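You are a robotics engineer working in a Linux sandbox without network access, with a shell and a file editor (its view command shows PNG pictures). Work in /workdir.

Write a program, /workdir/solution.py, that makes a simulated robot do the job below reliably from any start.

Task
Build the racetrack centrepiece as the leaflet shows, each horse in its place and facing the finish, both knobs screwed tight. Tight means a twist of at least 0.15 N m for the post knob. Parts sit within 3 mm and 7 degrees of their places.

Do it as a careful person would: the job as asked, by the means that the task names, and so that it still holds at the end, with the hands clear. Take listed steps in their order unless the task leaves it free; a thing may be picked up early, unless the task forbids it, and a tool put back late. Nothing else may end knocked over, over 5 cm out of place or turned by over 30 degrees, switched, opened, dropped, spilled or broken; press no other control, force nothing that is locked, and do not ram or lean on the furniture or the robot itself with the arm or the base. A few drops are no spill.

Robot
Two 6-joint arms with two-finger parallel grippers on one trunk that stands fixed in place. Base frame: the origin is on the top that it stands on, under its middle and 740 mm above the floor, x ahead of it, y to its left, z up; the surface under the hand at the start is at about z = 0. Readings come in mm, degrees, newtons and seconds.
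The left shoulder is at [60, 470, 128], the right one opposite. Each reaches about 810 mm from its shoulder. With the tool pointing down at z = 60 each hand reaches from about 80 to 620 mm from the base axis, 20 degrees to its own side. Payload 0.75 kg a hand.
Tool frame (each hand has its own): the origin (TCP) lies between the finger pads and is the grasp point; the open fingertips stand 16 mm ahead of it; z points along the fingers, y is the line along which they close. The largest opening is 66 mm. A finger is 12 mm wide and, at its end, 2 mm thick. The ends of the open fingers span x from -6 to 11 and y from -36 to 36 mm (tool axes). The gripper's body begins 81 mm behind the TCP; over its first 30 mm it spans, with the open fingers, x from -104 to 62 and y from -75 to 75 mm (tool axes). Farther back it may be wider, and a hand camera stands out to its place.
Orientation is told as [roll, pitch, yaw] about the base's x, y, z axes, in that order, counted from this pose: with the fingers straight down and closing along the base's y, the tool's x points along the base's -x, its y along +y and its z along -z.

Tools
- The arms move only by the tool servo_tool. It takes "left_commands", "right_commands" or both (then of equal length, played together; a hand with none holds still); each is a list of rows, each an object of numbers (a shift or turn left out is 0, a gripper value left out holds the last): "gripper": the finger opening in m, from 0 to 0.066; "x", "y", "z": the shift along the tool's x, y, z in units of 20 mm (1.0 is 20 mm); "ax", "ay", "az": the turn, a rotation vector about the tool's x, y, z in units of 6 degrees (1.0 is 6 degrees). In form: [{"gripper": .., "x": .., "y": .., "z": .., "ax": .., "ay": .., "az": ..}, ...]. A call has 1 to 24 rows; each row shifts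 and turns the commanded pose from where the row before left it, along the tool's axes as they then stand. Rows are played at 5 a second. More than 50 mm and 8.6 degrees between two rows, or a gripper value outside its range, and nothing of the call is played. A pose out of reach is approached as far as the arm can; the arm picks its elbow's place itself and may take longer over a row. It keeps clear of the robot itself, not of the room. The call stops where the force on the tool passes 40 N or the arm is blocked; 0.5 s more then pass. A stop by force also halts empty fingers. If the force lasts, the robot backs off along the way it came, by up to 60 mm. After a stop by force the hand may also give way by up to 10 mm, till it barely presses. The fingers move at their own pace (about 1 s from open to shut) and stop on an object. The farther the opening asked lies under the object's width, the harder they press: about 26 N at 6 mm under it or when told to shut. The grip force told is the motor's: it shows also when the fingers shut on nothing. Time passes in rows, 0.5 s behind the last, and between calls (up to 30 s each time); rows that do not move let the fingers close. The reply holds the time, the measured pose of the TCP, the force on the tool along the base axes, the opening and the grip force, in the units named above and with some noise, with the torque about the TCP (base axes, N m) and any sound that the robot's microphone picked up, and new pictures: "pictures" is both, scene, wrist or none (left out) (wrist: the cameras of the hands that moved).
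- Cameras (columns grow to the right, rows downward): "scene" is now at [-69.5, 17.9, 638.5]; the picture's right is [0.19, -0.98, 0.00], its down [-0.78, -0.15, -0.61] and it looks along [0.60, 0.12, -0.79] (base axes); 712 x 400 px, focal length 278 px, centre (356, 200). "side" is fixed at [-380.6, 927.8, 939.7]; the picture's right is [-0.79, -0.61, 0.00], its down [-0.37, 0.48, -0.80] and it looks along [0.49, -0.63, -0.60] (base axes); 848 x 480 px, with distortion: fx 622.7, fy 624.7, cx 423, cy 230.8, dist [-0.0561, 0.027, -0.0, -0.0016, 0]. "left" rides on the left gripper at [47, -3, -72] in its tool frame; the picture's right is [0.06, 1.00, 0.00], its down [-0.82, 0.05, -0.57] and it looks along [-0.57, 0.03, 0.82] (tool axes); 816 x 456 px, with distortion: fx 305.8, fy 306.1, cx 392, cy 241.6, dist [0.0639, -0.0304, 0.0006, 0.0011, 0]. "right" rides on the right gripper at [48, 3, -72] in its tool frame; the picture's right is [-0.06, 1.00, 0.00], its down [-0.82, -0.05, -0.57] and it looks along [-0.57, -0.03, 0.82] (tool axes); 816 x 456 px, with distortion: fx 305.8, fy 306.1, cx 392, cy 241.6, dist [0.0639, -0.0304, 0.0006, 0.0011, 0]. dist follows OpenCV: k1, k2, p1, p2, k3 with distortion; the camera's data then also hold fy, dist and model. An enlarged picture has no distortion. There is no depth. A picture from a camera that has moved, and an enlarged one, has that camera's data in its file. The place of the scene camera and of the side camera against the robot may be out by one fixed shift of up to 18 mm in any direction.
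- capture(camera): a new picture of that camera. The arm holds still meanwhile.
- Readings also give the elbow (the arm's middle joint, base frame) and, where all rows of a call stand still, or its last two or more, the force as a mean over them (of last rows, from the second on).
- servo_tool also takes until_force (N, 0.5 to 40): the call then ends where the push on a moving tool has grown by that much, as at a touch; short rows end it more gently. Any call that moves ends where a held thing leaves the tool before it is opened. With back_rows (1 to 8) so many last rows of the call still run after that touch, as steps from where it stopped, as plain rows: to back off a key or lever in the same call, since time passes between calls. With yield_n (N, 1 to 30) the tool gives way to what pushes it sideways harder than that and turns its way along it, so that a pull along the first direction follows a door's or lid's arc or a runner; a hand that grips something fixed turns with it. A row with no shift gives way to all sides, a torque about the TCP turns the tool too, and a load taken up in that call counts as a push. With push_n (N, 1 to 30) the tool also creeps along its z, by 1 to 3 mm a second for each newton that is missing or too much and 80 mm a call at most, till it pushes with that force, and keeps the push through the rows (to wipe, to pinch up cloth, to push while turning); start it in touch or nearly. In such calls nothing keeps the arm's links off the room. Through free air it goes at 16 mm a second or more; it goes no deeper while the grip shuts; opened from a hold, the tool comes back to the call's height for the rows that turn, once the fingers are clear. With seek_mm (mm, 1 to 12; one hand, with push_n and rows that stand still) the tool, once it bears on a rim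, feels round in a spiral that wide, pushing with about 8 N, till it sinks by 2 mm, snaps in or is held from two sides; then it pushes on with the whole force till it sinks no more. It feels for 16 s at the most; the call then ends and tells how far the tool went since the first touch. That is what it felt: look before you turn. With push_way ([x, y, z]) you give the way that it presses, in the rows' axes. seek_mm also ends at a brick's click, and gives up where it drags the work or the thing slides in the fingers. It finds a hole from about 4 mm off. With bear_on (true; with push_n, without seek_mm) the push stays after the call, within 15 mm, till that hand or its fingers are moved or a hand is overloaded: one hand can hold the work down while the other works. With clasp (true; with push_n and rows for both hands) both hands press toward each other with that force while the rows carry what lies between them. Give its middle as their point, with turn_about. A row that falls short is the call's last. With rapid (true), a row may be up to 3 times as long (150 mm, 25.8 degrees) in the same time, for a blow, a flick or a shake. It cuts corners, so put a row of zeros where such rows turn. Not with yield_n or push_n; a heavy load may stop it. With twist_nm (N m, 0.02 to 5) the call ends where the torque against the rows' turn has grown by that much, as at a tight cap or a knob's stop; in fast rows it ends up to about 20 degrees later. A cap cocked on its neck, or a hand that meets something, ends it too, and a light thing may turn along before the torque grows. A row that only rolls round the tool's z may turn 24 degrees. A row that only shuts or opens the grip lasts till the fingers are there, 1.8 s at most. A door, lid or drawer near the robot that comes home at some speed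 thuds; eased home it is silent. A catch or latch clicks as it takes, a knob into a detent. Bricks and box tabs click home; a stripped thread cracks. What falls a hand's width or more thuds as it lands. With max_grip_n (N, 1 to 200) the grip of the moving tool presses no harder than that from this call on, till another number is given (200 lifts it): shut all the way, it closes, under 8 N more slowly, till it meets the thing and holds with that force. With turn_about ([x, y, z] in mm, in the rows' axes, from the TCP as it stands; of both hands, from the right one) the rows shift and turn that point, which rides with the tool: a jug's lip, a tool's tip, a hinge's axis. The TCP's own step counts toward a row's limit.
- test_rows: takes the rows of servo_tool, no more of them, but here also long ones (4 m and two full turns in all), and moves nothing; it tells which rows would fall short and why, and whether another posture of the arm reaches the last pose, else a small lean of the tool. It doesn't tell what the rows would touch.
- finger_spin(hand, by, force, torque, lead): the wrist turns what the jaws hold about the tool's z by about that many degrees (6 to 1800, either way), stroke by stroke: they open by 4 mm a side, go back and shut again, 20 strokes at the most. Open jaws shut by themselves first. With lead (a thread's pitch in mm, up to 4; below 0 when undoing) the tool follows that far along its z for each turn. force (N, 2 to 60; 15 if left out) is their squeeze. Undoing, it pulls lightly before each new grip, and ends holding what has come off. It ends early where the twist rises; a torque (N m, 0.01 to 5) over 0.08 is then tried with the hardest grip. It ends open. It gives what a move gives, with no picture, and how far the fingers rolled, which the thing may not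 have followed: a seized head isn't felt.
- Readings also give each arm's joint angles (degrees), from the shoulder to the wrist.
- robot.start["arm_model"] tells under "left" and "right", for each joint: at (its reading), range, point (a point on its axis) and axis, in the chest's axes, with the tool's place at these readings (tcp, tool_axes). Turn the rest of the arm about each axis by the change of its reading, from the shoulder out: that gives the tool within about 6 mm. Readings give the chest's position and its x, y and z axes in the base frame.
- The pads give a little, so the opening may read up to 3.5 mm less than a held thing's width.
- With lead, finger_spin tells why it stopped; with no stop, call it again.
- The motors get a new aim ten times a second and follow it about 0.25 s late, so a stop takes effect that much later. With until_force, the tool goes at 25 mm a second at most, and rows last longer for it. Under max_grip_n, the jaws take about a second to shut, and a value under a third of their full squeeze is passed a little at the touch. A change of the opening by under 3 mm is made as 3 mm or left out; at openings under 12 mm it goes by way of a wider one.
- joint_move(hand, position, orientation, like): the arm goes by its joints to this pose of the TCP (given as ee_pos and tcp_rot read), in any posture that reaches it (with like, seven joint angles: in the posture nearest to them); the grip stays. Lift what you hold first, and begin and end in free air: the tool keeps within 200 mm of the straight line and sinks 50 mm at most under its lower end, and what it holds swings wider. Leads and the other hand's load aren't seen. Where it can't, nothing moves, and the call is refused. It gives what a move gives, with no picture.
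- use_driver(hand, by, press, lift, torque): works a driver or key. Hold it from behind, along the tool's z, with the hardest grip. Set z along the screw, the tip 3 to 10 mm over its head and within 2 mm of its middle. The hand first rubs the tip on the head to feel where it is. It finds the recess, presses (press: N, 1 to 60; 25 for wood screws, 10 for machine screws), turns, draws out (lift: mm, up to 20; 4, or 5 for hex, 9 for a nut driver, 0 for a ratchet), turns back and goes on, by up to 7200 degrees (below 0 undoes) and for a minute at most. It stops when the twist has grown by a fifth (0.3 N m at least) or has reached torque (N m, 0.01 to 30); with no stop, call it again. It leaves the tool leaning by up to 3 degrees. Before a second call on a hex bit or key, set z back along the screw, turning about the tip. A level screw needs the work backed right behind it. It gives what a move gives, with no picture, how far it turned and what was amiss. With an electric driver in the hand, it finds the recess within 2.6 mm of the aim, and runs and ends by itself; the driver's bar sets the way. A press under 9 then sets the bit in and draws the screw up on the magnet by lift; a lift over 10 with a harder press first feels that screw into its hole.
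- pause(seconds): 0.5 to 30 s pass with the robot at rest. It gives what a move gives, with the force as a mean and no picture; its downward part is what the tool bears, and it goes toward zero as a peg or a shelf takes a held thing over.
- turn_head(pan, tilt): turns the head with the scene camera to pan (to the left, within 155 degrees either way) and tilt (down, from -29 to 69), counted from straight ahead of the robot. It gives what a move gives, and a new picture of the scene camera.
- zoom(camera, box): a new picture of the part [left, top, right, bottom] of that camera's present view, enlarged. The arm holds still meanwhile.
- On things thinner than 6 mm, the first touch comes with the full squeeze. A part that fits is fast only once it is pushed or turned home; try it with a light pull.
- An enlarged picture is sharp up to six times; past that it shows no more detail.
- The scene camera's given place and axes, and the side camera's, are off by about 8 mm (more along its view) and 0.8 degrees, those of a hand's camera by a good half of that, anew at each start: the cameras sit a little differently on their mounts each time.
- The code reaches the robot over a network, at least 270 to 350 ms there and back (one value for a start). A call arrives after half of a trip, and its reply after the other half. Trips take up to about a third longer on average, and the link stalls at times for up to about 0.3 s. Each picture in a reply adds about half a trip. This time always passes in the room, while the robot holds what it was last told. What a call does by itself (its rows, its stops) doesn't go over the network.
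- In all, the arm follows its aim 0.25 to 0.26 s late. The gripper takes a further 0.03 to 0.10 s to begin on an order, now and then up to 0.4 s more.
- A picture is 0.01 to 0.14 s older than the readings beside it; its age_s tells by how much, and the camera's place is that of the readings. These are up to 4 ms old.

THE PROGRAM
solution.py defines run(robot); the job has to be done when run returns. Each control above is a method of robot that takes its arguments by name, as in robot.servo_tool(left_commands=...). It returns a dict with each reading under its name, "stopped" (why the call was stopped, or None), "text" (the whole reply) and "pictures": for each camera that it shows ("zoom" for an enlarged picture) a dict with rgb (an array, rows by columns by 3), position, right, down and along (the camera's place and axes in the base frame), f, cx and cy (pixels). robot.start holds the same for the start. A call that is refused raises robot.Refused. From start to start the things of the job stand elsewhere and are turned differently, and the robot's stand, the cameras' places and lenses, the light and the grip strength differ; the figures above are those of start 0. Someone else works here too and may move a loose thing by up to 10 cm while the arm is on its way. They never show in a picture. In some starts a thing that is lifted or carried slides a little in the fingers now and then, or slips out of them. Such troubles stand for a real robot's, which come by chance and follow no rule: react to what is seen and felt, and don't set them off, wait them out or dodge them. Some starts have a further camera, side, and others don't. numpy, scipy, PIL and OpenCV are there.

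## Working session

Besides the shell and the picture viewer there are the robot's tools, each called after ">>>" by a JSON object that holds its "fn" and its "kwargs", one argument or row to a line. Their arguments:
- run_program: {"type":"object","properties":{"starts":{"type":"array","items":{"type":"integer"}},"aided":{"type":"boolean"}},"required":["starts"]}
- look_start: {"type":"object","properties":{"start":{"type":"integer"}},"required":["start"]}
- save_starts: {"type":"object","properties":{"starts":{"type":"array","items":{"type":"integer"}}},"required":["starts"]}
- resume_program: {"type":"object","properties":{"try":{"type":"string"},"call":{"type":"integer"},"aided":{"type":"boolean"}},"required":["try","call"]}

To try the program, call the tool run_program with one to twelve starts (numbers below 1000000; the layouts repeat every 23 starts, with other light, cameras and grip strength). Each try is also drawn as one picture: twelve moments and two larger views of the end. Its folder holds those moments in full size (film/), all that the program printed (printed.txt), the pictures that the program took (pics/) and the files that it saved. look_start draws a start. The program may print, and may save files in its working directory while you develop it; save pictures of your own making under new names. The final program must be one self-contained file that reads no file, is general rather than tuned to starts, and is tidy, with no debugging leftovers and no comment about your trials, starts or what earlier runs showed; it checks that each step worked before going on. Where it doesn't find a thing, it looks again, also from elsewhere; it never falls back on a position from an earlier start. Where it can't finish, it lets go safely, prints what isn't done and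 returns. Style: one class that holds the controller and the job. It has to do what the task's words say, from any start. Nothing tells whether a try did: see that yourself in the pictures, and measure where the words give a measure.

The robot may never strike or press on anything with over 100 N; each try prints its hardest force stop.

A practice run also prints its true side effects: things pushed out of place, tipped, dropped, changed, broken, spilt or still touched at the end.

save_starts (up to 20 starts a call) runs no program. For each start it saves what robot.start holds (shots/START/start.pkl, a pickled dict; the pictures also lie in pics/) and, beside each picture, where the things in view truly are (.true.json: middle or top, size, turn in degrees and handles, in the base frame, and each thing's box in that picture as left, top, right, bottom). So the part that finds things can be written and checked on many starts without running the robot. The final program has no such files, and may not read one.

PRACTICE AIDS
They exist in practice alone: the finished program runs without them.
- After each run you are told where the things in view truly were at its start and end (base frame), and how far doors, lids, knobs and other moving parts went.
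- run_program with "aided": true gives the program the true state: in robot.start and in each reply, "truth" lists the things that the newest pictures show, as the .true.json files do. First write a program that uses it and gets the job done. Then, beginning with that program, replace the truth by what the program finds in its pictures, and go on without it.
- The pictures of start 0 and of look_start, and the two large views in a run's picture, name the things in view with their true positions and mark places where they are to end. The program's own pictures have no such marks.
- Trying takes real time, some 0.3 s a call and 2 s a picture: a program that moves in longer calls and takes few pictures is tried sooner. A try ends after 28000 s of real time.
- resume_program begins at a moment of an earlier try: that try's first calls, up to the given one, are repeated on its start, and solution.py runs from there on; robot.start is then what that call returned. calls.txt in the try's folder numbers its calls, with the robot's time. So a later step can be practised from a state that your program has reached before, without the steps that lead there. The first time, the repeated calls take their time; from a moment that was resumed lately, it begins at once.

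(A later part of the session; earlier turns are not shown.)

```bash
cd /workdir; cat src/40_find.py src/50_hold.py
```

```text
    # ------------------------------------------------------------ finding the parts

    def panorama(self):
        """The scene camera's whole view, put together from nine enlargements."""
        whole = self.scene_view(self.call("capture", camera="scene"), "scene")
        height, width = whole.rgb.shape[:2]
        view = Record(rgb=cv2.resize(whole.rgb, None, fx=3, fy=3), pose=whole.pose, dist=whole.dist,
                      focal=whole.focal * 3, centre=whole.centre * 3 + 1)
        columns, rows = (np.round(np.linspace(0, size, 4)).astype(int).tolist() for size in (width, height))
        for top, bottom in zip(rows, rows[1:]):
            for left, right in zip(columns, columns[1:]):
                tile = self.scene_view(self.call("zoom", camera="scene", box=[left, top, right, bottom]), "zoom")
                gain = whole.rgb[top:bottom, left:right].mean((0, 1)) / tile.rgb.mean((0, 1))
                scale = view.focal / tile.focal
                cv2.warpAffine((tile.rgb * gain).clip(0, 255).astype(np.uint8),
                               np.c_[np.diag(scale), view.centre - scale * tile.centre],
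                               view.rgb.shape[1::-1], view.rgb, cv2.INTER_LINEAR, cv2.BORDER_TRANSPARENT)
        return view

    def floor_at(self, points):
        """The height of the table, the board or a tray under points."""
        height = np.zeros(np.shape(points)[:-1])
        for shape, pose in self.floors()[1:]:
            local = carry(inv(pose), points)[..., :2]
            over = np.all((local > shape.corners.min(0)[:2]) & (local < shape.corners.max(0)[:2]), -1)
            height = np.where(over, pose[2, 3], height)
        return height

    def grounds(self):
        """The corners of the evenly coloured faces that parts may lie on."""
        slabs = [carry(pose, shape.corners) for shape, pose in self.floors()[1:]]
        return slabs + [slab[1::2] for slab in slabs] + [carry(self.board, strip) for strip in GRASS.solids]

    def screens(self, view, without=()):
        """All that may hide something in a view, as (shape, pose, margin)."""
        shapes = [(shape, pose, 1.0) for shape, pose in self.lying_about(without)]
        shapes += [(shape, pose, 0.0) for shape, pose in self.fixtures()]
        for hand in HANDS:
            palm, tips, *links = self.arm_shapes(hand)
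            own = norm(carry(palm[1], self.arm[hand].mount[:3, 3]) - view.pose[:3, 3]) < 20
            shapes += [(*tips, 1.0)] if own else [(*tips, 2.0), (*palm, 4.0)] + [(*link, 0.0) for link in links]
        return shapes

    @staticmethod
    def fit_resting(kind, pose, looks, slack, **options):
        """Fits a part that rests on something level."""
        yaw = 0 if kind.round and abs(pose[2, 2]) > 0.99 else np.degrees(slack / kind.shape.radius) * 1.3
        return fit_shape(kind.shape, pose, looks, (slack, slack, 1.0, 0, 0, yaw), **options)

    def seeds(self, kind, view, found, near, within):
        """Points on the bench where a paint map is densest."""
        grid = carry(self.bench, np.stack(np.meshgrid(np.arange(*WORK_X, 3.0), np.arange(*WORK_Y, 3.0), 0), -1)[:, :, 0])
        grid[..., 2] = self.floor_at(grid) + 14
        pixels = project(view, grid)
        seen = in_picture(view, pixels) & (unit(grid - view.pose[:3, 3]) @ view.pose[:3, 2] > 0.5)
        if near is not None:
            seen &= norm(grid[..., :2] - near[:2], axis=-1) < within
        density = cv2.GaussianBlur(sample(found, pixels) * seen, (0, 0), kind.shape.radius / 9)
        window = np.ones((int(kind.shape.radius / 4) * 2 + 1,) * 2, np.uint8)
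        peaks = (density >= cv2.dilate(density, window)) & (density > 0.11)
        return grid[peaks][np.argsort(-density[peaks] / grid[peaks][:, 2])[:10]]

    def search(self, kind, views, near=None, within=150.0, without=(), guesses=()):
        """Fits of a kind of part at guessed poses and on the first view's unexplained patches of paint, best first."""
        looks = [(view, self.screens(view, without)) for view in views]
        view, screens = looks[0]
        known = [screen[:2] for screen in screens] + [(SURROUNDINGS, self.bench)]
        if kind.paint not in ("black", "white"):
            known = [(shape, pose) for shape, pose in known if shape.coats[0] not in ("black", "table")]
        if kind is TRAY:
            found = cv2.morphologyEx(paint_map(view, kind.paint, known + [(BOARD, self.board)]), cv2.MORPH_CLOSE, np.ones((25, 25)))
        else:
            found = paint_map(view, kind.paint, known, self.grounds())
        groups = [[(pose, -0.1)] for pose in guesses] + [
            placings(kind, view, found, seed, float(self.floor_at(seed)))
            for seed in self.seeds(kind, view, found, near, within)]
        fits = []
        for group in filter(None, groups):
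            trials = [(self.fit_resting(kind, pose, looks, 3.0, passes=2, count=110), handicap) for pose, handicap in group]
            first, handicap = max(trials, key=lambda trial: trial[0].score - trial[1])
            away = unit((first.pose[:3, 3] - view.pose[:3, 3]) * (1, 1, 0)) * min(kind.shape.radius / 8, 9)
            best = max((self.fit_resting(kind, shift(*(away * way)) @ first.pose, looks, 2.0) for way in (0, -1, 1)),
                       key=lambda fit: fit.score)
            best.cover = sample(found, project(view, carry(best.pose, kind.core))).mean()
            best.worth = best.score - handicap - 0.5 * max(0.8 - best.share, 0) - max(0.5 - best.cover, 0) * (handicap >= 0)
            fits.append(best)
        return sorted(fits, key=lambda fit: -fit.worth)

    def slots(self, name):
        """Where parts of this kind may sit in the trays."""
        trays = [pose for tray in self.trays for pose in tray @ TRAY.symmetry if pose[:3, 0] @ self.bench[:3, 0] > 0.5]
        return [tray @ shift(x, y) for tray in trays for x, y in SLOTS.get(name, ())]

    def note_parts(self, view, names=tuple(KINDS)):
        """Gives the parts of these kinds whose places are unknown the best fits in a view, paint by paint."""
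        for paint in PAINTS:
            lost = [part for part in self.parts if part.pose is None and part.name in names and part.kind.paint == paint]
            fits = [(fit.worth + KINDS[name].shape.radius / 400, name, fit.pose) for name in {part.name for part in lost}
                    for fit in self.search(KINDS[name], [view], guesses=self.slots(name)) if fit.worth > 0.48]
            for _, name, pose in sorted(fits, key=lambda fit: -fit[0]):
                core = carry(pose, KINDS[name].core)
                part = next((part for part in lost if part.name == name and part.pose is None), None)
                if part and all(np.isfinite(enters(other.kind.shape, other.pose, view.pose[:3, 3], core, 1.5)).mean() < 0.45
                                for other in lost if other.pose is not None):
                    part.pose = pose

    def survey(self):
        """Finds the leaflet, the trays and the parts."""
        view = self.panorama()
        self.bench = self.board.copy()
        self.leaflet = self.bench @ shift(-150, 190, -BOARD_HEIGHT)
        screens = [screen for screen in self.screens(view) if screen[0] is not LEAFLET] + [(BOARD, self.board, 0.0)]
        starts = [self.leaflet @ motion((x, y, 0, 0, 0, yaw)) for x in (-36, -12, 12, 36) for y in (-14, 10) for yaw in (-2, 2)]
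        self.leaflet = max((fit_shape(LEAFLET, pose, [(view, screens)], (8, 8, 0, 0, 0, 2), passes=4) for pose in starts),
                           key=lambda fit: fit.score).pose
        self.trays = [fit.pose for fit in self.search(TRAY, [view])[:2] if fit.worth > 0.3]
        self.parts = [Record(name=name, kind=KINDS[name], pose=None, plugged=False, step=None) for name, *_ in STEPS]
        self.note_parts(view)

    # ------------------------------------------------------------ choosing grasps and stations

    def hold_costs(self, hand, world, tools, widths, lift):
        """How awkward it is to come to each of these tool frames, to stand there and to rise from it."""
        slant = angle_between(tools[:, :3, 2], (0, 0, -1))
        stages = [self.inverse(hand, poses) for poses in (tools, tools @ shift(z=-APPROACH), shift(z=lift + HOVER) @ tools)]
        cost = np.max([self.strain(hand, joints) for joints in stages], 0) + (slant / 40) ** 2
        cost += np.degrees(np.arcsin(np.abs(tools[:, 2, 1]).clip(0, 1))) / 20
        with np.errstate(invalid="ignore"):
            cost[(slant > 65) | (np.ptp(stages, axis=0).max(1) > 60)] = np.inf
        for width in np.unique(widths):
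            rooms = []
            for joints in stages:
                live = np.flatnonzero(np.isfinite(cost) & (widths == width))
                if len(live):
                    room = np.full((len(cost), 5), np.inf)
                    room[live] = self.clearances(hand, world, joints[live], width + 12)
                    cost[np.any(room < LEAST_ROOM, 1)] = np.inf
                    rooms.append(room)
            if rooms:
                lack = np.maximum(GOOD_ROOM - np.min(rooms, 0), 0) / (GOOD_ROOM - LEAST_ROOM)
                cost += 2 * np.sum(lack ** 2, 1)
        refused = [tool for who, tool in self.refused if who == hand]
        for tool in refused:
            near = (norm(tools[:, :3, 3] - tool[:3, 3], axis=1) < 20) & (np.einsum("nij,ij->n", tools[:, :3, :3], tool[:3, :3]) > 2.8)
            cost[near] += 6
        return cost

    def grasp_table(self, part, place):
        """For each hand and each grasp of a part at a place: the least cost over the part's symmetries, and that tool frame."""
        kind, costs, tools = part.kind, [], []
        variants = (place.pose @ kind.symmetry)[:, None] @ kind.grasps
        widths = np.tile(kind.widths, len(variants))
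        for hand in HANDS:
            world = self.world(hand, [part], other_parked=True)
            cost = self.hold_costs(hand, world, variants.reshape(-1, 4, 4), widths, place.lift).reshape(len(variants), -1)
            if place.screwed:
                slant = angle_between(kind.grasps[:, :3, 2], (0, 0, -1))
                cost = np.where(slant < 16, cost + slant / 2, np.inf)
            costs.append(cost.min(0) + np.abs(kind.grasps[:, 0, 3] + 10 * kind.grasps[:, 0, 2]) / 60)
            tools.append(variants[cost.argmin(0), np.arange(len(kind.grasps))])
        return np.concatenate(costs), np.concatenate(tools)

    def room_for(self, part, poses, floors=()):
        """How far a part in each of these poses would be from everything else."""
        shapes = self.lying_about([part]) + self.fixtures() + [(SURROUNDINGS, self.bench), *floors]
        solids = np.concatenate([shape.bulk @ inv(pose) for shape, pose in shapes])
        return self.gaps(solids, poses, [skin(block(*zip(part.kind.shape.corners.min(0), part.kind.shape.corners.max(0))))])

    def table_spots(self, part, rest, yaws):
        """Free places on the table that are handy for both arms, or for one."""
        spots = np.stack(np.meshgrid(np.arange(90, 560, 30), np.arange(-450, 451, 30), 0), -1).reshape(-1, 3)
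        spots = spots[carry(inv(self.bench), spots)[:, 1] > WORK_Y[0] + 90]
        spans = np.array([norm(spots[:, :2] - self.arm[hand].shoulder[:2], axis=1) for hand in HANDS])
        places = []
        for yaw in yaws:
            poses = frame(turn(2, yaw), spots) @ resting(part.kind, rest, (0, 0), 0)
            room = self.room_for(part, poses, self.floors()[1:])
            for awkward in (spans.max(0), *np.abs(spans - 420)):
                places.append(poses[np.argmin(awkward + 6 * (60 - room) + 1000 * (room < 22))])
        return [Record(pose=pose, lift=0.0, plugged=False, screwed=False) for pose in places]

    def stations(self, part, lying):
        """Where a part can be set down to be taken again."""
        kind = part.kind
        if lying:
            rests = [rest for rest in kind.rests if abs(rest[2, 2]) < 0.3][:len(kind.symmetry) > 2]
            return [place for rest in rests for place in self.table_spots(part, rest, range(0, 360, 45))]
        if kind.foot == 0:
            return self.table_spots(part, np.eye(3), [0] if kind.round else range(0, 180, 30))
        fitting = [self.place_of(step) for step in STEPS if KINDS[step[0]].foot == PEG and (
            KINDS[step[0]].shape.radius == kind.shape.radius or kind.round and len(KINDS[step[0]].symmetry) > 2)]
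        return [place for place in fitting if self.room_for(part, place.pose[None])[0] > 4]

    def place_of(self, step):
        name, point, yaw = step
        return Record(pose=self.board @ frame(turn(2, yaw), point), lift=KINDS[name].sink, plugged=True, screwed=name == "knob")

    def plan(self, part, goal):
        """The first leg of the handiest way to a goal: the hand, its tool frame on the part and where the part goes."""
        sunk = self.floor_at(part.pose[:3, 3]) - carry(part.pose, part.kind.shape.corners)[:, 2].min()
        lift = part.kind.sink if part.plugged else max(float(sunk), 0)
        here, tools = self.grasp_table(part, Record(pose=part.pose, lift=lift, screwed=False))
        places, tables = [goal], [self.grasp_table(part, goal)[0]]
        for lying in (None, False, True):
            if lying is not None:
                places += self.stations(part, lying)
                tables += [self.grasp_table(part, place)[0] for place in places[len(tables):]]
            costs = np.array(tables)
            onward = np.r_[0, np.full(len(places) - 1, np.inf)]
            for _ in range(2):
                onward[1:] = ((costs[1:, None] + costs).min(2) + onward).min(1) + STATION_COST
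            totals = here + costs + onward[:, None]
            if totals.min() < {None: 1.5, False: 3.5, True: 0}[lying] * STATION_COST:
                break
        if np.isinf(totals.min()):
            return None
        place, choice = np.unravel_index(totals.argmin(), totals.shape)
        hand, grasp = divmod(choice, len(part.kind.grasps))
        return Record(hand=HANDS[hand], tool=tools[choice], width=part.kind.widths[grasp], lift=lift,
                      place=places[place], cost=totals.min())
```

```bash
cd /workdir; cat src/60_move.py src/70_job.py dev.py mk.sh mkx.sh exp/e7.py exp/common.py
```

```text
    # ------------------------------------------------------------ taking a part

    def opening_for(self, hand, part, tool, width):
        """As wide an opening round a part as the things next to it allow."""
        world = self.world(hand, [part], other_parked=True)
        joints = self.inverse(hand, np.array([tool, tool @ shift(z=-15)]))
        rooms = [self.clearances(hand, world, joints, width + extra)[:, 1].min() for extra in (24, 20, 16, 12)]
        return min(width + 24 - 4 * int(np.argmax(np.minimum(rooms, 5) - 0.1 * np.arange(4))), WIDEST)

    def look_at(self, part, views):
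        """Brings a resting part's pose up to date from fresh views; tells whether it is still there."""
        looks = [(view, self.screens(view, [part])) for view in views]
        lying = abs(part.pose[2, 2]) < 0.99
        fit = self.fit_resting(part.kind, part.pose, looks, 3.5, passes=4)
        print(f"  look {part.name} {fit.score:.2f} {fit.share:.2f}", amount(inv(part.pose) @ fit.pose))  #D
        if fit.score < 0.55 or lying:
            fits = self.search(part.kind, views, part.pose[:3, 3], 45, [part], [fit.pose])
            print("  search", [(round(f.worth, 2), amount(inv(part.pose) @ f.pose).round()) for f in fits[:3]])  #D
            if fits[0].worth < 0.5:
                return False
            fit = fits[0]
        part.pose = fit.pose
        return True

    def settle_on(self, hand, tool, spots, tolerance, tries=3):
        """Nudges the hand until spots in its frame stand level within a tolerance of where a tool frame has them."""
        for attempt in range(tries + 1):
            gap = carry(self.tool(hand), spots) - carry(tool, spots)
            miss = norm(gap[:, :2], axis=1).max()
            print("  settle", gap.mean(0), "%.2f" % miss)  #D
            if attempt == tries or (miss < tolerance and abs(gap[:, 2].mean()) < 3):
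                return miss
            before = self.posture(hand)
            self.glide(hand, tool, rest=1)
            self.learn_lag(hand, before)

    def pick(self, part, plan):
        """Takes a part as planned; gives up, empty-handed, where a look shows that the plan no longer fits."""
        hand, kind = plan.hand, part.kind
        grasp = inv(part.pose) @ plan.tool
        opening = self.opening_for(hand, part, plan.tool, plan.width)
        reply = self.travel(hand, self.inverse(hand, plan.tool @ shift(z=-APPROACH)), opening, rest=1, picture=True)
        if not self.look_at(part, [self.wrist_view(hand, reply)]):
            raise Trouble(f"the {part.name} is not where it was", lost=part)
        variants = part.pose @ kind.symmetry @ grasp
        changes = amount(inv(plan.tool) @ variants)
        nearest = norm(changes, axis=1).argmin()
        tool = variants[nearest]
        cost = self.hold_costs(hand, self.world(hand, [part]), tool[None], np.array([plan.width]), plan.lift)
        if norm(changes[nearest]) > 16 or np.isinf(cost[0]):
            return False
        before = self.posture(hand)
        above = tool @ shift(z=-0.55 * APPROACH)
        path = np.r_[self.line(hand, self.tool(hand), above), self.line(hand, above, tool)]
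        self.swing(hand, *path, speed=14, spin=4, rest=1)
        if (inv(tool) @ self.tool(hand))[2, 3] < -5:
            self.back_off(hand)
            raise Trouble(f"the fingers landed on the {part.name}", lost=part)
        self.learn_lag(hand, before)
        self.settle_on(hand, tool, [(0, 0, 12)], 1.8, 2)
        slack = amount(inv(self.tool(hand)) @ tool) * (1, 0, 1, 0, 1, 0)
        self.grip(hand, 0)
        print("  grip %.1f of %.0f" % (self.opening(hand), plan.width))  #D
        if not plan.width - 6.5 < self.opening(hand) < plan.width + 3:
            self.grip(hand, opening)
            self.back_off(hand)
            raise Trouble(f"the {part.name} was missed", lost=part)
        self.arm[hand].held = Record(part=part, in_hand=motion(slack) @ inv(tool) @ part.pose, width=plan.width)
        part.pose, part.plugged = None, False
        self.glide(hand, shift(z=plan.lift + HOVER) @ tool)
        return True

    def back_off(self, hand, **options):
        return self.glide(hand, self.tool(hand) @ shift(z=-APPROACH), speed=18, **options)

    # ------------------------------------------------------------ setting a part down

    def landmarks(self, near):
        """What can be seen of the board, and of what is built on it, round a point."""
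        built = [(part.kind.shape, part.pose) for part in self.parts
                 if part.plugged and norm((part.pose[:3, 3] - near)[:2]) < 110]
        return [(GRASS, self.board), (MOUTHS, self.board)] + built

    def follow_board(self, view, near):
        """Keeps up with the board, should it have been nudged; gives its motion."""
        fit = fit_together(self.landmarks(near), [(view, self.screens(view))], (1.5, 1.5, 0, 0, 0, 0.3), shift(*near), count=400)
        print("  board", fit.scores, amount(shift(*-near) @ fit.move @ shift(*near)))  #D
        move = fit.move if fit.score > 0.35 else np.eye(4)
        self.board = move @ self.board
        for part in self.parts:
            if part.plugged:
                part.pose = move @ part.pose
        return move

    def arm_error(self, view, near):
        """The motion that takes the board to where this hand, as it stands, finds it."""
        fit = fit_together(self.landmarks(near), [(view, self.screens(view))], (1.5, 1.5, 1.0, 0.2, 0.2, 0.3), shift(*near), count=500)
        print("  error", fit.scores, amount(shift(*-near) @ fit.move @ shift(*near)), fit.spread)  #D
        return fit.move if fit.score > 0.3 else np.eye(4)

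    def fit_held(self, hand, views):
        """Measures how the part sits in the fingers."""
        held, tool = self.arm[hand].held, self.tool(hand)
        looks = [(view, self.screens(view)) for view in views]
        shape, pivot = held.part.kind.shape, tool @ shift(z=10)
        fit = fit_shape(shape, tool @ held.in_hand, looks, (2, 1, 2, 1.5, 3, 1), pivot, passes=4)
        print("  held", fit.scores, amount(inv(pivot) @ fit.move @ pivot), fit.spread)  #D
        held.in_hand = inv(tool) @ fit.pose
        return fit

    def seat_tool(self, hand, place):
        """The handiest tool frame that has the held part at a place."""
        held = self.arm[hand].held
        tools = place.pose @ held.part.kind.symmetry @ inv(held.in_hand)
        cost = self.hold_costs(hand, self.world(hand), tools, np.full(len(tools), held.width), place.lift)
        cost += np.nan_to_num(np.abs(self.inverse(hand, tools) - self.joints(hand))[:, 5]) / 900
        if np.isinf(cost.min()):
            raise Trouble(f"the {held.part.name} is held awkwardly")
        return tools[cost.argmin()]

    def hover(self, hand, place):
        """Carries the held part over a place and sights it there; gives the pose that it has to reach."""
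        held = self.arm[hand].held
        tool = self.seat_tool(hand, place)
        target = tool @ held.in_hand
        reply = self.travel(hand, self.inverse(hand, shift(z=place.lift + HOVER) @ tool), rest=1, picture=True)
        wrist = self.wrist_view(hand, reply)
        scene = self.scene_zoom(carry(target, held.part.kind.shape.corners + (0, 0, place.lift)))
        error = np.eye(4)
        if place.plugged:
            held.part.pose = self.tool(hand) @ held.in_hand
            moved = self.follow_board(scene, target[:3, 3])
            place.pose, target = moved @ place.pose, moved @ target
            error = self.arm_error(wrist, target[:3, 3])
            held.part.pose = None
        scene.pose = error @ scene.pose
        self.fit_held(hand, [wrist, scene])
        return error @ target, error

    def sink(self, hand, place, target):
        """Lowers the held part into its seat."""
        held = self.arm[hand].held
        kind = held.part.kind
        tool = target @ inv(held.in_hand)
        ends = carry(held.in_hand, [(x, 0, -kind.foot) for x in kind.shape.corners[:, 0].max() * np.array([-0.7, 0.7]) * (not kind.round)])
        if place.plugged:
            before = self.posture(hand)
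            self.glide(hand, shift(z=place.lift + 3.5) @ tool, speed=6, rest=1)
            self.learn_lag(hand, before)
            self.settle_on(hand, shift(z=place.lift + 3.5) @ tool, ends, 0.8)
        if place.screwed:
            return
        self.glide(hand, shift(z=-2) @ tool, speed=5, rest=1)
        gap = carry(self.tool(hand), ends) - carry(tool, ends)
        print("  sunk", gap.mean(0), self.reading[hand + "_force"])  #D
        if place.plugged and gap[:, 2].mean() > 2:
            self.feel_in(hand, tool)
            gap = carry(self.tool(hand), ends) - carry(tool, ends)
            print("  felt", gap.mean(0), self.reading[hand + "_force"])  #D

    def feel_in(self, hand, tool):
        """Presses lightly and circles, so that a part that stands on its seat's rim finds the way in."""
        path = [self.inverse(hand, shift(radius * np.cos(angle), radius * np.sin(angle), -2) @ tool)
                for radius, angle in zip(np.r_[np.linspace(0.8, 3, 20), 1.5, 0], np.arange(22) * 1.05)]
        self.follow(hand, path, rest=1)

    def put(self, hand, place):
        """Sets the held part at a place and checks that it sits there."""
        arm = self.arm[hand]
        part, width = arm.held.part, arm.held.width
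        target, error = self.hover(hand, place)
        self.sink(hand, place, target)
        if place.screwed:
            raise KeyboardInterrupt  #D
        self.grip(hand, self.opening_for(hand, part, self.tool(hand), width) - 4)
        arm.held, part.pose = None, inv(error) @ target
        wrist = self.wrist_view(hand, self.back_off(hand, rest=1, picture=True))
        wrist.pose = inv(error) @ wrist.pose
        views = [wrist, self.scene_zoom(carry(part.pose, part.kind.shape.corners))]
        fit = fit_shape(part.kind.shape, part.pose, [(view, self.screens(view, [part])) for view in views], (1.5, 1.5, 2, 2, 2, 1.5), passes=4)
        off = amount(inv(part.pose) @ fit.pose)
        print("  put", fit.scores, off)  #D
        if fit.score < 0.4 or (place.plugged and (norm(off[:3]) > 3 or norm(off[3:5]) > 6)):
            raise Trouble(f"the {part.name} does not sit", lost=part)
        part.plugged = place.plugged

    # ------------------------------------------------------------ the job

    def do_step(self, step):
        name = step[0]
        goal = self.place_of(step)
        loose = [part for part in self.parts if part.name == name and part.step is None]
        for _ in range(10):
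            try:
                if all(part.pose is None for part in loose):
                    for hand in HANDS:
                        self.park(hand)
                    self.note_parts(self.panorama())
                plans = [(self.plan(part, goal), part) for part in loose if part.pose is not None]
                plans = [pair for pair in plans if pair[0]]
                if not plans:
                    raise Trouble("no plan")
                plan, part = min(plans, key=lambda pair: pair[0].cost)
                print(f"PLAN {name} {plan.hand} slant {angle_between(plan.tool[:3, 2], (0, 0, -1)):.0f} cost {plan.cost:.1f} at", part.pose[:3, 3], "to", plan.place.pose[:3, 3], "t", self.reading["t"])  #D
                self.park(OTHER[plan.hand])
                if self.pick(part, plan):
                    self.put(plan.hand, plan.place)
                    if plan.place is goal:
                        part.step = step
                        return
            except Trouble as trouble:
                print("TROUBLE", trouble)  #D
                if trouble.lost:
                    trouble.lost.pose = None
                for hand in HANDS:
                    if self.arm[hand].held:
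                        if self.opening(hand) > 3:
                            raise
                        self.arm[hand].held = None
        raise Trouble(f"the {name} is not in its place")

import pickle, time, os, sys, traceback
np.set_printoptions(precision=2, suppress=True, linewidth=200)
class Dev(Builder):
    def __init__(self, robot):
        self.log = []; self.t0 = time.time(); self.ncall = 0
        super().__init__(robot)
    def call(self, control, **kw):
        t = time.time()
        r = super().call(control, **kw)
        self.ncall += 1
        d = {k: v for k, v in r.items() if k != 'pictures'}
        d['pictures'] = {k: {a: b for a, b in v.items() if a != 'rgb'} for k, v in r.get('pictures', {}).items()}
        d['real'] = time.time() - t
        d['aim'] = {h: self.arm[h].aim.copy() for h in HANDS}
        self.log.append((control, kw, d))
        for l in r['text'].split('\n'):
            if 'out of reach' in l or 'leant' in l or 'sound' in l.lower(): print('NOTE', self.ncall, l[:200])
        if r.get('stopped'): print('STOP', self.ncall, control, r['stopped'])
        return r
    def wrist_view(self, hand, reply=None):
        v = super().wrist_view(hand, reply); self.keep(hand, v); return v
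    def scene_zoom(self, *a, **k):
        v = super().scene_zoom(*a, **k); self.keep('zoom', v); return v
    def keep(self, name, v):
        if self.bench is None: return
        os.makedirs('v', exist_ok=True)
        st = {k: x for k, x in self.state().items() if k not in ('overview', 'sightings')}
        st['reading'] = {k: x for k, x in self.reading.items() if k != 'pictures'}
        st['parts'] = [Record(**{**vars(p), 'kind': None}) for p in self.parts]
        st['arm'] = {h: Record(**{**vars(a), 'held': a.held and Record(**{**vars(a.held), 'part': [p is a.held.part for p in self.parts].index(True)})}) for h, a in self.arm.items()}
        pickle.dump((Record(**{**vars(v), 'rgb': cv2.imencode('.jpg', v.rgb[:, :, ::-1], [1, 97])[1]}), st), open(f'v/{self.ncall:04d}_{name}.pkl', 'wb'))
    def pick(self, part, plan):
        print(f'[{self.ncall}] pick'); return super().pick(part, plan)
    def put(self, hand, place):
        print(f'[{self.ncall}] put'); part = self.arm[hand].held.part
        try: return super().put(hand, place)
        finally:
            T = [t for t in self.reading.get('truth') or [] if kname(t) == part.name]
            if T:
                t = min(T, key=lambda t: norm(np.array(t['centre']) - place.pose[:3, 3]))
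                print('  truth', t['centre'], t['yaw'], t['tilt'], 'want', carry(place.pose, part.kind.shape.middle).round(1))
    def state(self):
        return {k: v for k, v in self.__dict__.items() if k not in ('robot', 'log', 'reading', 't0')}
    def checkpoint(self, name):
        pickle.dump(self.state(), open(f'state_{name}.pkl', 'wb')); print('CHECKPOINT', name, 'call', self.ncall, 't', self.reading['t'])
    def restore(self, path):
        self.__dict__.update(pickle.load(open(path, 'rb')))
    def save(self):
        pickle.dump(self.log, open('log.pkl', 'wb')); print('real %.0f' % (time.time() - self.t0), 'cpu %.0f' % time.process_time())
def run(robot):
    global OUT
    OUT = sys.stdout; sys.stdout = open('log.txt', 'w', buffering=1)
    b = Dev(robot)
    try: main(b)
    except Exception: traceback.print_exc(file=sys.stdout); print('CRASH', traceback.format_exc()[-300:], file=OUT)
    b.save(); sys.stdout = OUT
#!/bin/bash
cd /workdir
cat $(ls src/*.py | grep -v 99_) > lib.py
if [ -z "$1" ]; then cat src/*.py > solution.py; else cat lib.py dev.py $1 > solution.py; fi
python3 -m py_compile solution.py
#!/bin/bash
cd /workdir; cat exp/common.py exp/$1.py > tmp/e.py; ./mk.sh tmp/e.py
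def main(b):
    for h in HANDS: b.wake(h)
    r=b.call('test_rows',left_commands=[{'z':5.0},{'x':14.0},{'x':-50.0}]); print({k:v for k,v in r.items() if k!='pictures'})
    r=b.call('test_rows',left_commands=[{'z':1.0}]); print(r['text'])
    b.find_board()
    for h in HANDS: b.calibrate(h)
    print('board',amount(b.board),len(b.sightings))
    b.survey(); b.checkpoint('survey'); print([p.name for p in b.parts if p.pose is None])
    n=0
    try:
        for step in STEPS:
            b.do_step(step); n+=1; b.checkpoint(f's{n}')
    except KeyboardInterrupt: b.checkpoint('knob')
    except Trouble as e: print('FAIL',e); print('FAIL',e,file=OUT)
    print('steps',n,'t',b.reading['t'],file=OUT)
NAMES={'track fence':'fence','finish post':'post','finish banner':'banner','rose bush':'bush','podium':'podium','gold trophy':'trophy','post knob':'knob'}
def kname(t): return NAMES.get(t['name'],t['name'].replace('race',''))
def tpose(t):
    k=KINDS[kname(t)]
    return frame(turn(2,t['yaw'])@turn(1,t['tilt']),t['centre'])@shift(*-k.shape.middle)
def setup(b):
    for h in HANDS: b.wake(h)
    b.find_board()
    for h in HANDS: b.calibrate(h)
    r=b.solve_calibration(); print(len(b.sightings), 'board',amount(b.board)); print(r.x[4:].reshape(2,-1)); print('rms',np.std(r.fun[len(r.x):]))
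    b.bench=b.board.copy(); b.leaflet=b.board@shift(-160,175,-18)
    b.checkpoint('cal')
def dump(b,name,view,**kw):
    pickle.dump(dict(view=view,**kw),open(f'v_{name}.pkl','wb'))
def wzoom(b,h,v,pts):
    px=project(v,pts); size=np.array(v.rgb.shape[1::-1]); half=np.clip((np.ptp(px,axis=0)/size).max(),1/6,1)*size/2
    mid=np.clip((px.min(0)+px.max(0))/2,half,size-half)
    r=b.call('zoom',camera=h,box=[int(e) for e in np.r_[mid-half,mid+half]]); p=r['pictures']['zoom']
    return make_view(p,v.pose)
def truth(b,name,near=None):
    L=[t for t in b.reading['truth'] if name in t['name']]
    return None if not L else L[0] if near is None else min(L,key=lambda t:norm(np.array(t['centre'][:2])-near[:2]))
def tstr(t): return None if t is None else (t['centre'],t['yaw'],t['tilt'])
```

```bash
cd /workdir; cat runs/010_start0/log.txt | cut -c1-400; cat tmp/l2.py
```

```text
A 27
B 31
C 71
D 87
E 103
[103] pick
  look purple horse 0.84 1.00 [-0.85 -1.67  0.64  0.    0.    0.01]
  settle [-1.4  -1.45 -5.02] 2.02
  settle [-0.08  0.19 -2.27] 0.21
  grip 11.2 of 13
  board [(123, 0.93), (176, 0.92)] [ 0.09  0.    0.    0.    0.   -0.02]
  error [(59, 0.74), (102, 0.78)] [-0.02  0.66 -0.29  0.06 -0.1  -0.01] [0.2  0.26 0.23 0.1  0.16 0.11]
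  held [(58, 0.74), (23, 0.64)] [-0.11  0.03 -0.92  0.46  0.33 -0.5 ] [0.32 0.18 0.57 0.52 0.83 0.33]
SEEK 112 (0, 0) [ 0.24 -0.3   9.52] -> [ 1.23 -3.97 -4.02] dt 17.8 None [-2.3, -8.6, 13.7] ['the right tool went since the first touch: [0.9, -4.2, -4.1]']
   still [0. 0. 0. 0. 0. 0.] [-1.3, -4.4, 13.3]
   up [-0.58 -6.59  4.08] lag vs old [ 0.03 -1.33 -4.73  0.13  4.44  0.1 ]
  board [(102, 0.87), (159, 0.09)] [-0.17  0.13  0.    0.    0.    0.22]
  error [(54, 0.79), (87, 0.14)] [-0.04 -1.42 -0.27 -0.01 -0.15  0.07] [0.24 0.38 0.26 0.13 0.18 0.16]
  held [(63, 0.73), (15, 0.12)] [ 0.17 -0.1  -3.07  0.44 -3.14 -0.54] [0.45 0.19 0.74 0.57 1.25 0.35]
STOP 119 servo_tool stopped in row 2 (right hand): it sank and bears again, or is held from two sides; the commanded pose is now the measured one
SEEK 119 (2.5, 0) [ 0.19 -1.97 10.37] -> [ 0.21 -4.07 -1.79] dt 10.1 stopped in row 2 (right hand): it sank and bears again, or is held from two sides; the commanded pose is now the measured one [1.1, 1.6, 7.1] ['the right tool went since the first touch: [-0.5, -1.9, -12.4]', 'stopped in row 2 (right hand): it sank and bears again, or is held from two sides; the commanded pose is now the measured
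   still [0. 0. 0. 0. 0. 0.] [1.2, 2.6, 7.1]
   up [-2.   -8.08  9.38] lag vs old [ 0.19 -0.59 -6.    0.08  4.09  0.48]
  board [(119, 0.87), (188, 0.1)] [-1.19  0.01  0.    0.    0.   -0.02]
  error [(56, 0.79), (95, 0.09)] [-0.34 -1.85 -0.44 -0.11 -0.1  -0.04] [0.23 0.45 0.26 0.13 0.18 0.16]
  held [(67, 0.66), (11, 0.38)] [ 1.93  0.07 -2.45 -0.06 -1.23  0.2 ] [0.38 0.21 0.59 0.55 1.12 0.35]
SEEK 126 (0, 2.5) [ 0.56  2.97 11.51] -> [ 5.1   9.6  10.22] dt 17.6 None [-0.7, 6.9, 15.2] ['the right tool went since the first touch: [4.0, 5.2, -1.2]']
   still [-0.03  0.04 -0.08  0.01  0.04 -0.13] [-1.5, 8.6, 15.6]
   up [11.7  -2.34 17.83] lag vs old [ 1.59 -1.81 -2.1  -0.16  1.98  1.57]
  board [(95, 0.86), (182, 0.09)] [-0.01  1.    0.    0.    0.    0.  ]
  error [(52, 0.82), (84, 0.03)] [ 0.16 -0.24 -0.33 -0.   -0.12 -0.02] [0.25 0.5  0.28 0.17 0.19 0.19]
  held [(70, 0.68), (12, 0.62)] [ 0.22 -0.08 -1.26 -0.64 -0.21  0.24] [0.3  0.22 0.59 0.58 0.92 0.33]
SEEK 133 (-3, 2) [-2.46  0.81 11.19] -> [ 5.44 -8.41  9.48] dt 17.8 None [4.4, 10.1, 11.6] ['the right tool went since the first touch: [7.9, -9.9, -1.6]']
   still [-0.01 -0.02  0.04  0.   -0.02 -0.01] [2.2, 6.0, 9.7]
   up [  2.71 -18.91  15.33] lag vs old [ 1.86  0.65 -9.62 -0.05  6.    2.11]
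  board [(95, 0.87), (176, 0.07)] [0.06 0.51 0.   0.   0.   0.01]
  error [(53, 0.81), (91, 0.03)] [-0.34 -0.38 -0.38 -0.   -0.13  0.05] [0.24 0.46 0.28 0.17 0.18 0.18]
  held [(68, 0.67), (11, 0.6)] [-0.43  0.14 -1.87 -0.11  0.39  0.02] [0.29 0.24 0.6  0.63 0.92 0.35]
STOP 140 servo_tool stopped in row 2 (right hand): it sank and bears again, or is held from two sides; the commanded pose is now the measured one
SEEK 140 (0, -4) [-1.54 -2.99 11.4 ] -> [ -1.18 -10.64  -0.89] dt 14.5 stopped in row 2 (right hand): it sank and bears again, or is held from two sides; the commanded pose is now the measured one [2.0, 3.6, 7.4] ['the right tool went since the first touch: [0.4, -7.6, -12.1]', 'stopped in row 2 (right hand): it sank and bears again, or is held from two sides; the commanded pose is now the measure
   still [-0.01  0.01 -0.02  0.    0.01 -0.01] [2.3, 2.2, 6.4]
   up [ -3.7  -14.94  11.17] lag vs old [-0.22 -0.09 -9.07  0.65  7.07 -0.79]
  board [(92, 0.89), (171, 0.09)] [-1.81  0.3   0.    0.    0.   -0.  ]
  error [(52, 0.81), (90, 0.04)] [-0.04  0.26 -0.4   0.01 -0.11 -0.03] [0.25 0.45 0.26 0.15 0.18 0.18]
  held [(70, 0.7), (8, 0.66)] [-0.29  0.02 -1.05  0.19 -0.65 -0.12] [0.34 0.25 0.62 0.63 1.   0.35]
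SEEK 147 (-4, -1) [-2.93 -0.39 11.15] -> [ 4.85 -8.8   9.36] dt 17.1 None [4.7, 11.3, 11.2] ['the right tool went since the first touch: [7.8, -8.4, -1.6]']
   still [-0.   -0.02  0.04 -0.01 -0.02  0.1 ] [3.7, 11.4, 11.5]
   up [  1.93 -19.62  14.23] lag vs old [ 1.93  0.06 -8.76 -0.28  5.92  2.18]
real 342 cpu 25
import sys; sys.path.insert(0,'tmp')
from ov import *
run,h,a,z=sys.argv[1],sys.argv[2],int(sys.argv[3]),int(sys.argv[4]); prev=None
f=lambda v,p='%6.2f':' '.join(p%x for x in v)
for n,hh,c,kw,aim,mot,r in moves(run):
    if hh!=h: continue
    if prev is not None and a<=n<=z: print('%3d %2d'%(n,len(kw.get(h+'_commands',[]))),'dA',f(aim-prev[0]),'|dM',f(mot-prev[1]),'|lag',f(aim-mot,'%5.2f'),'|',f(mot[1:3],'%3.0f'))
    prev=(aim,mot)
```

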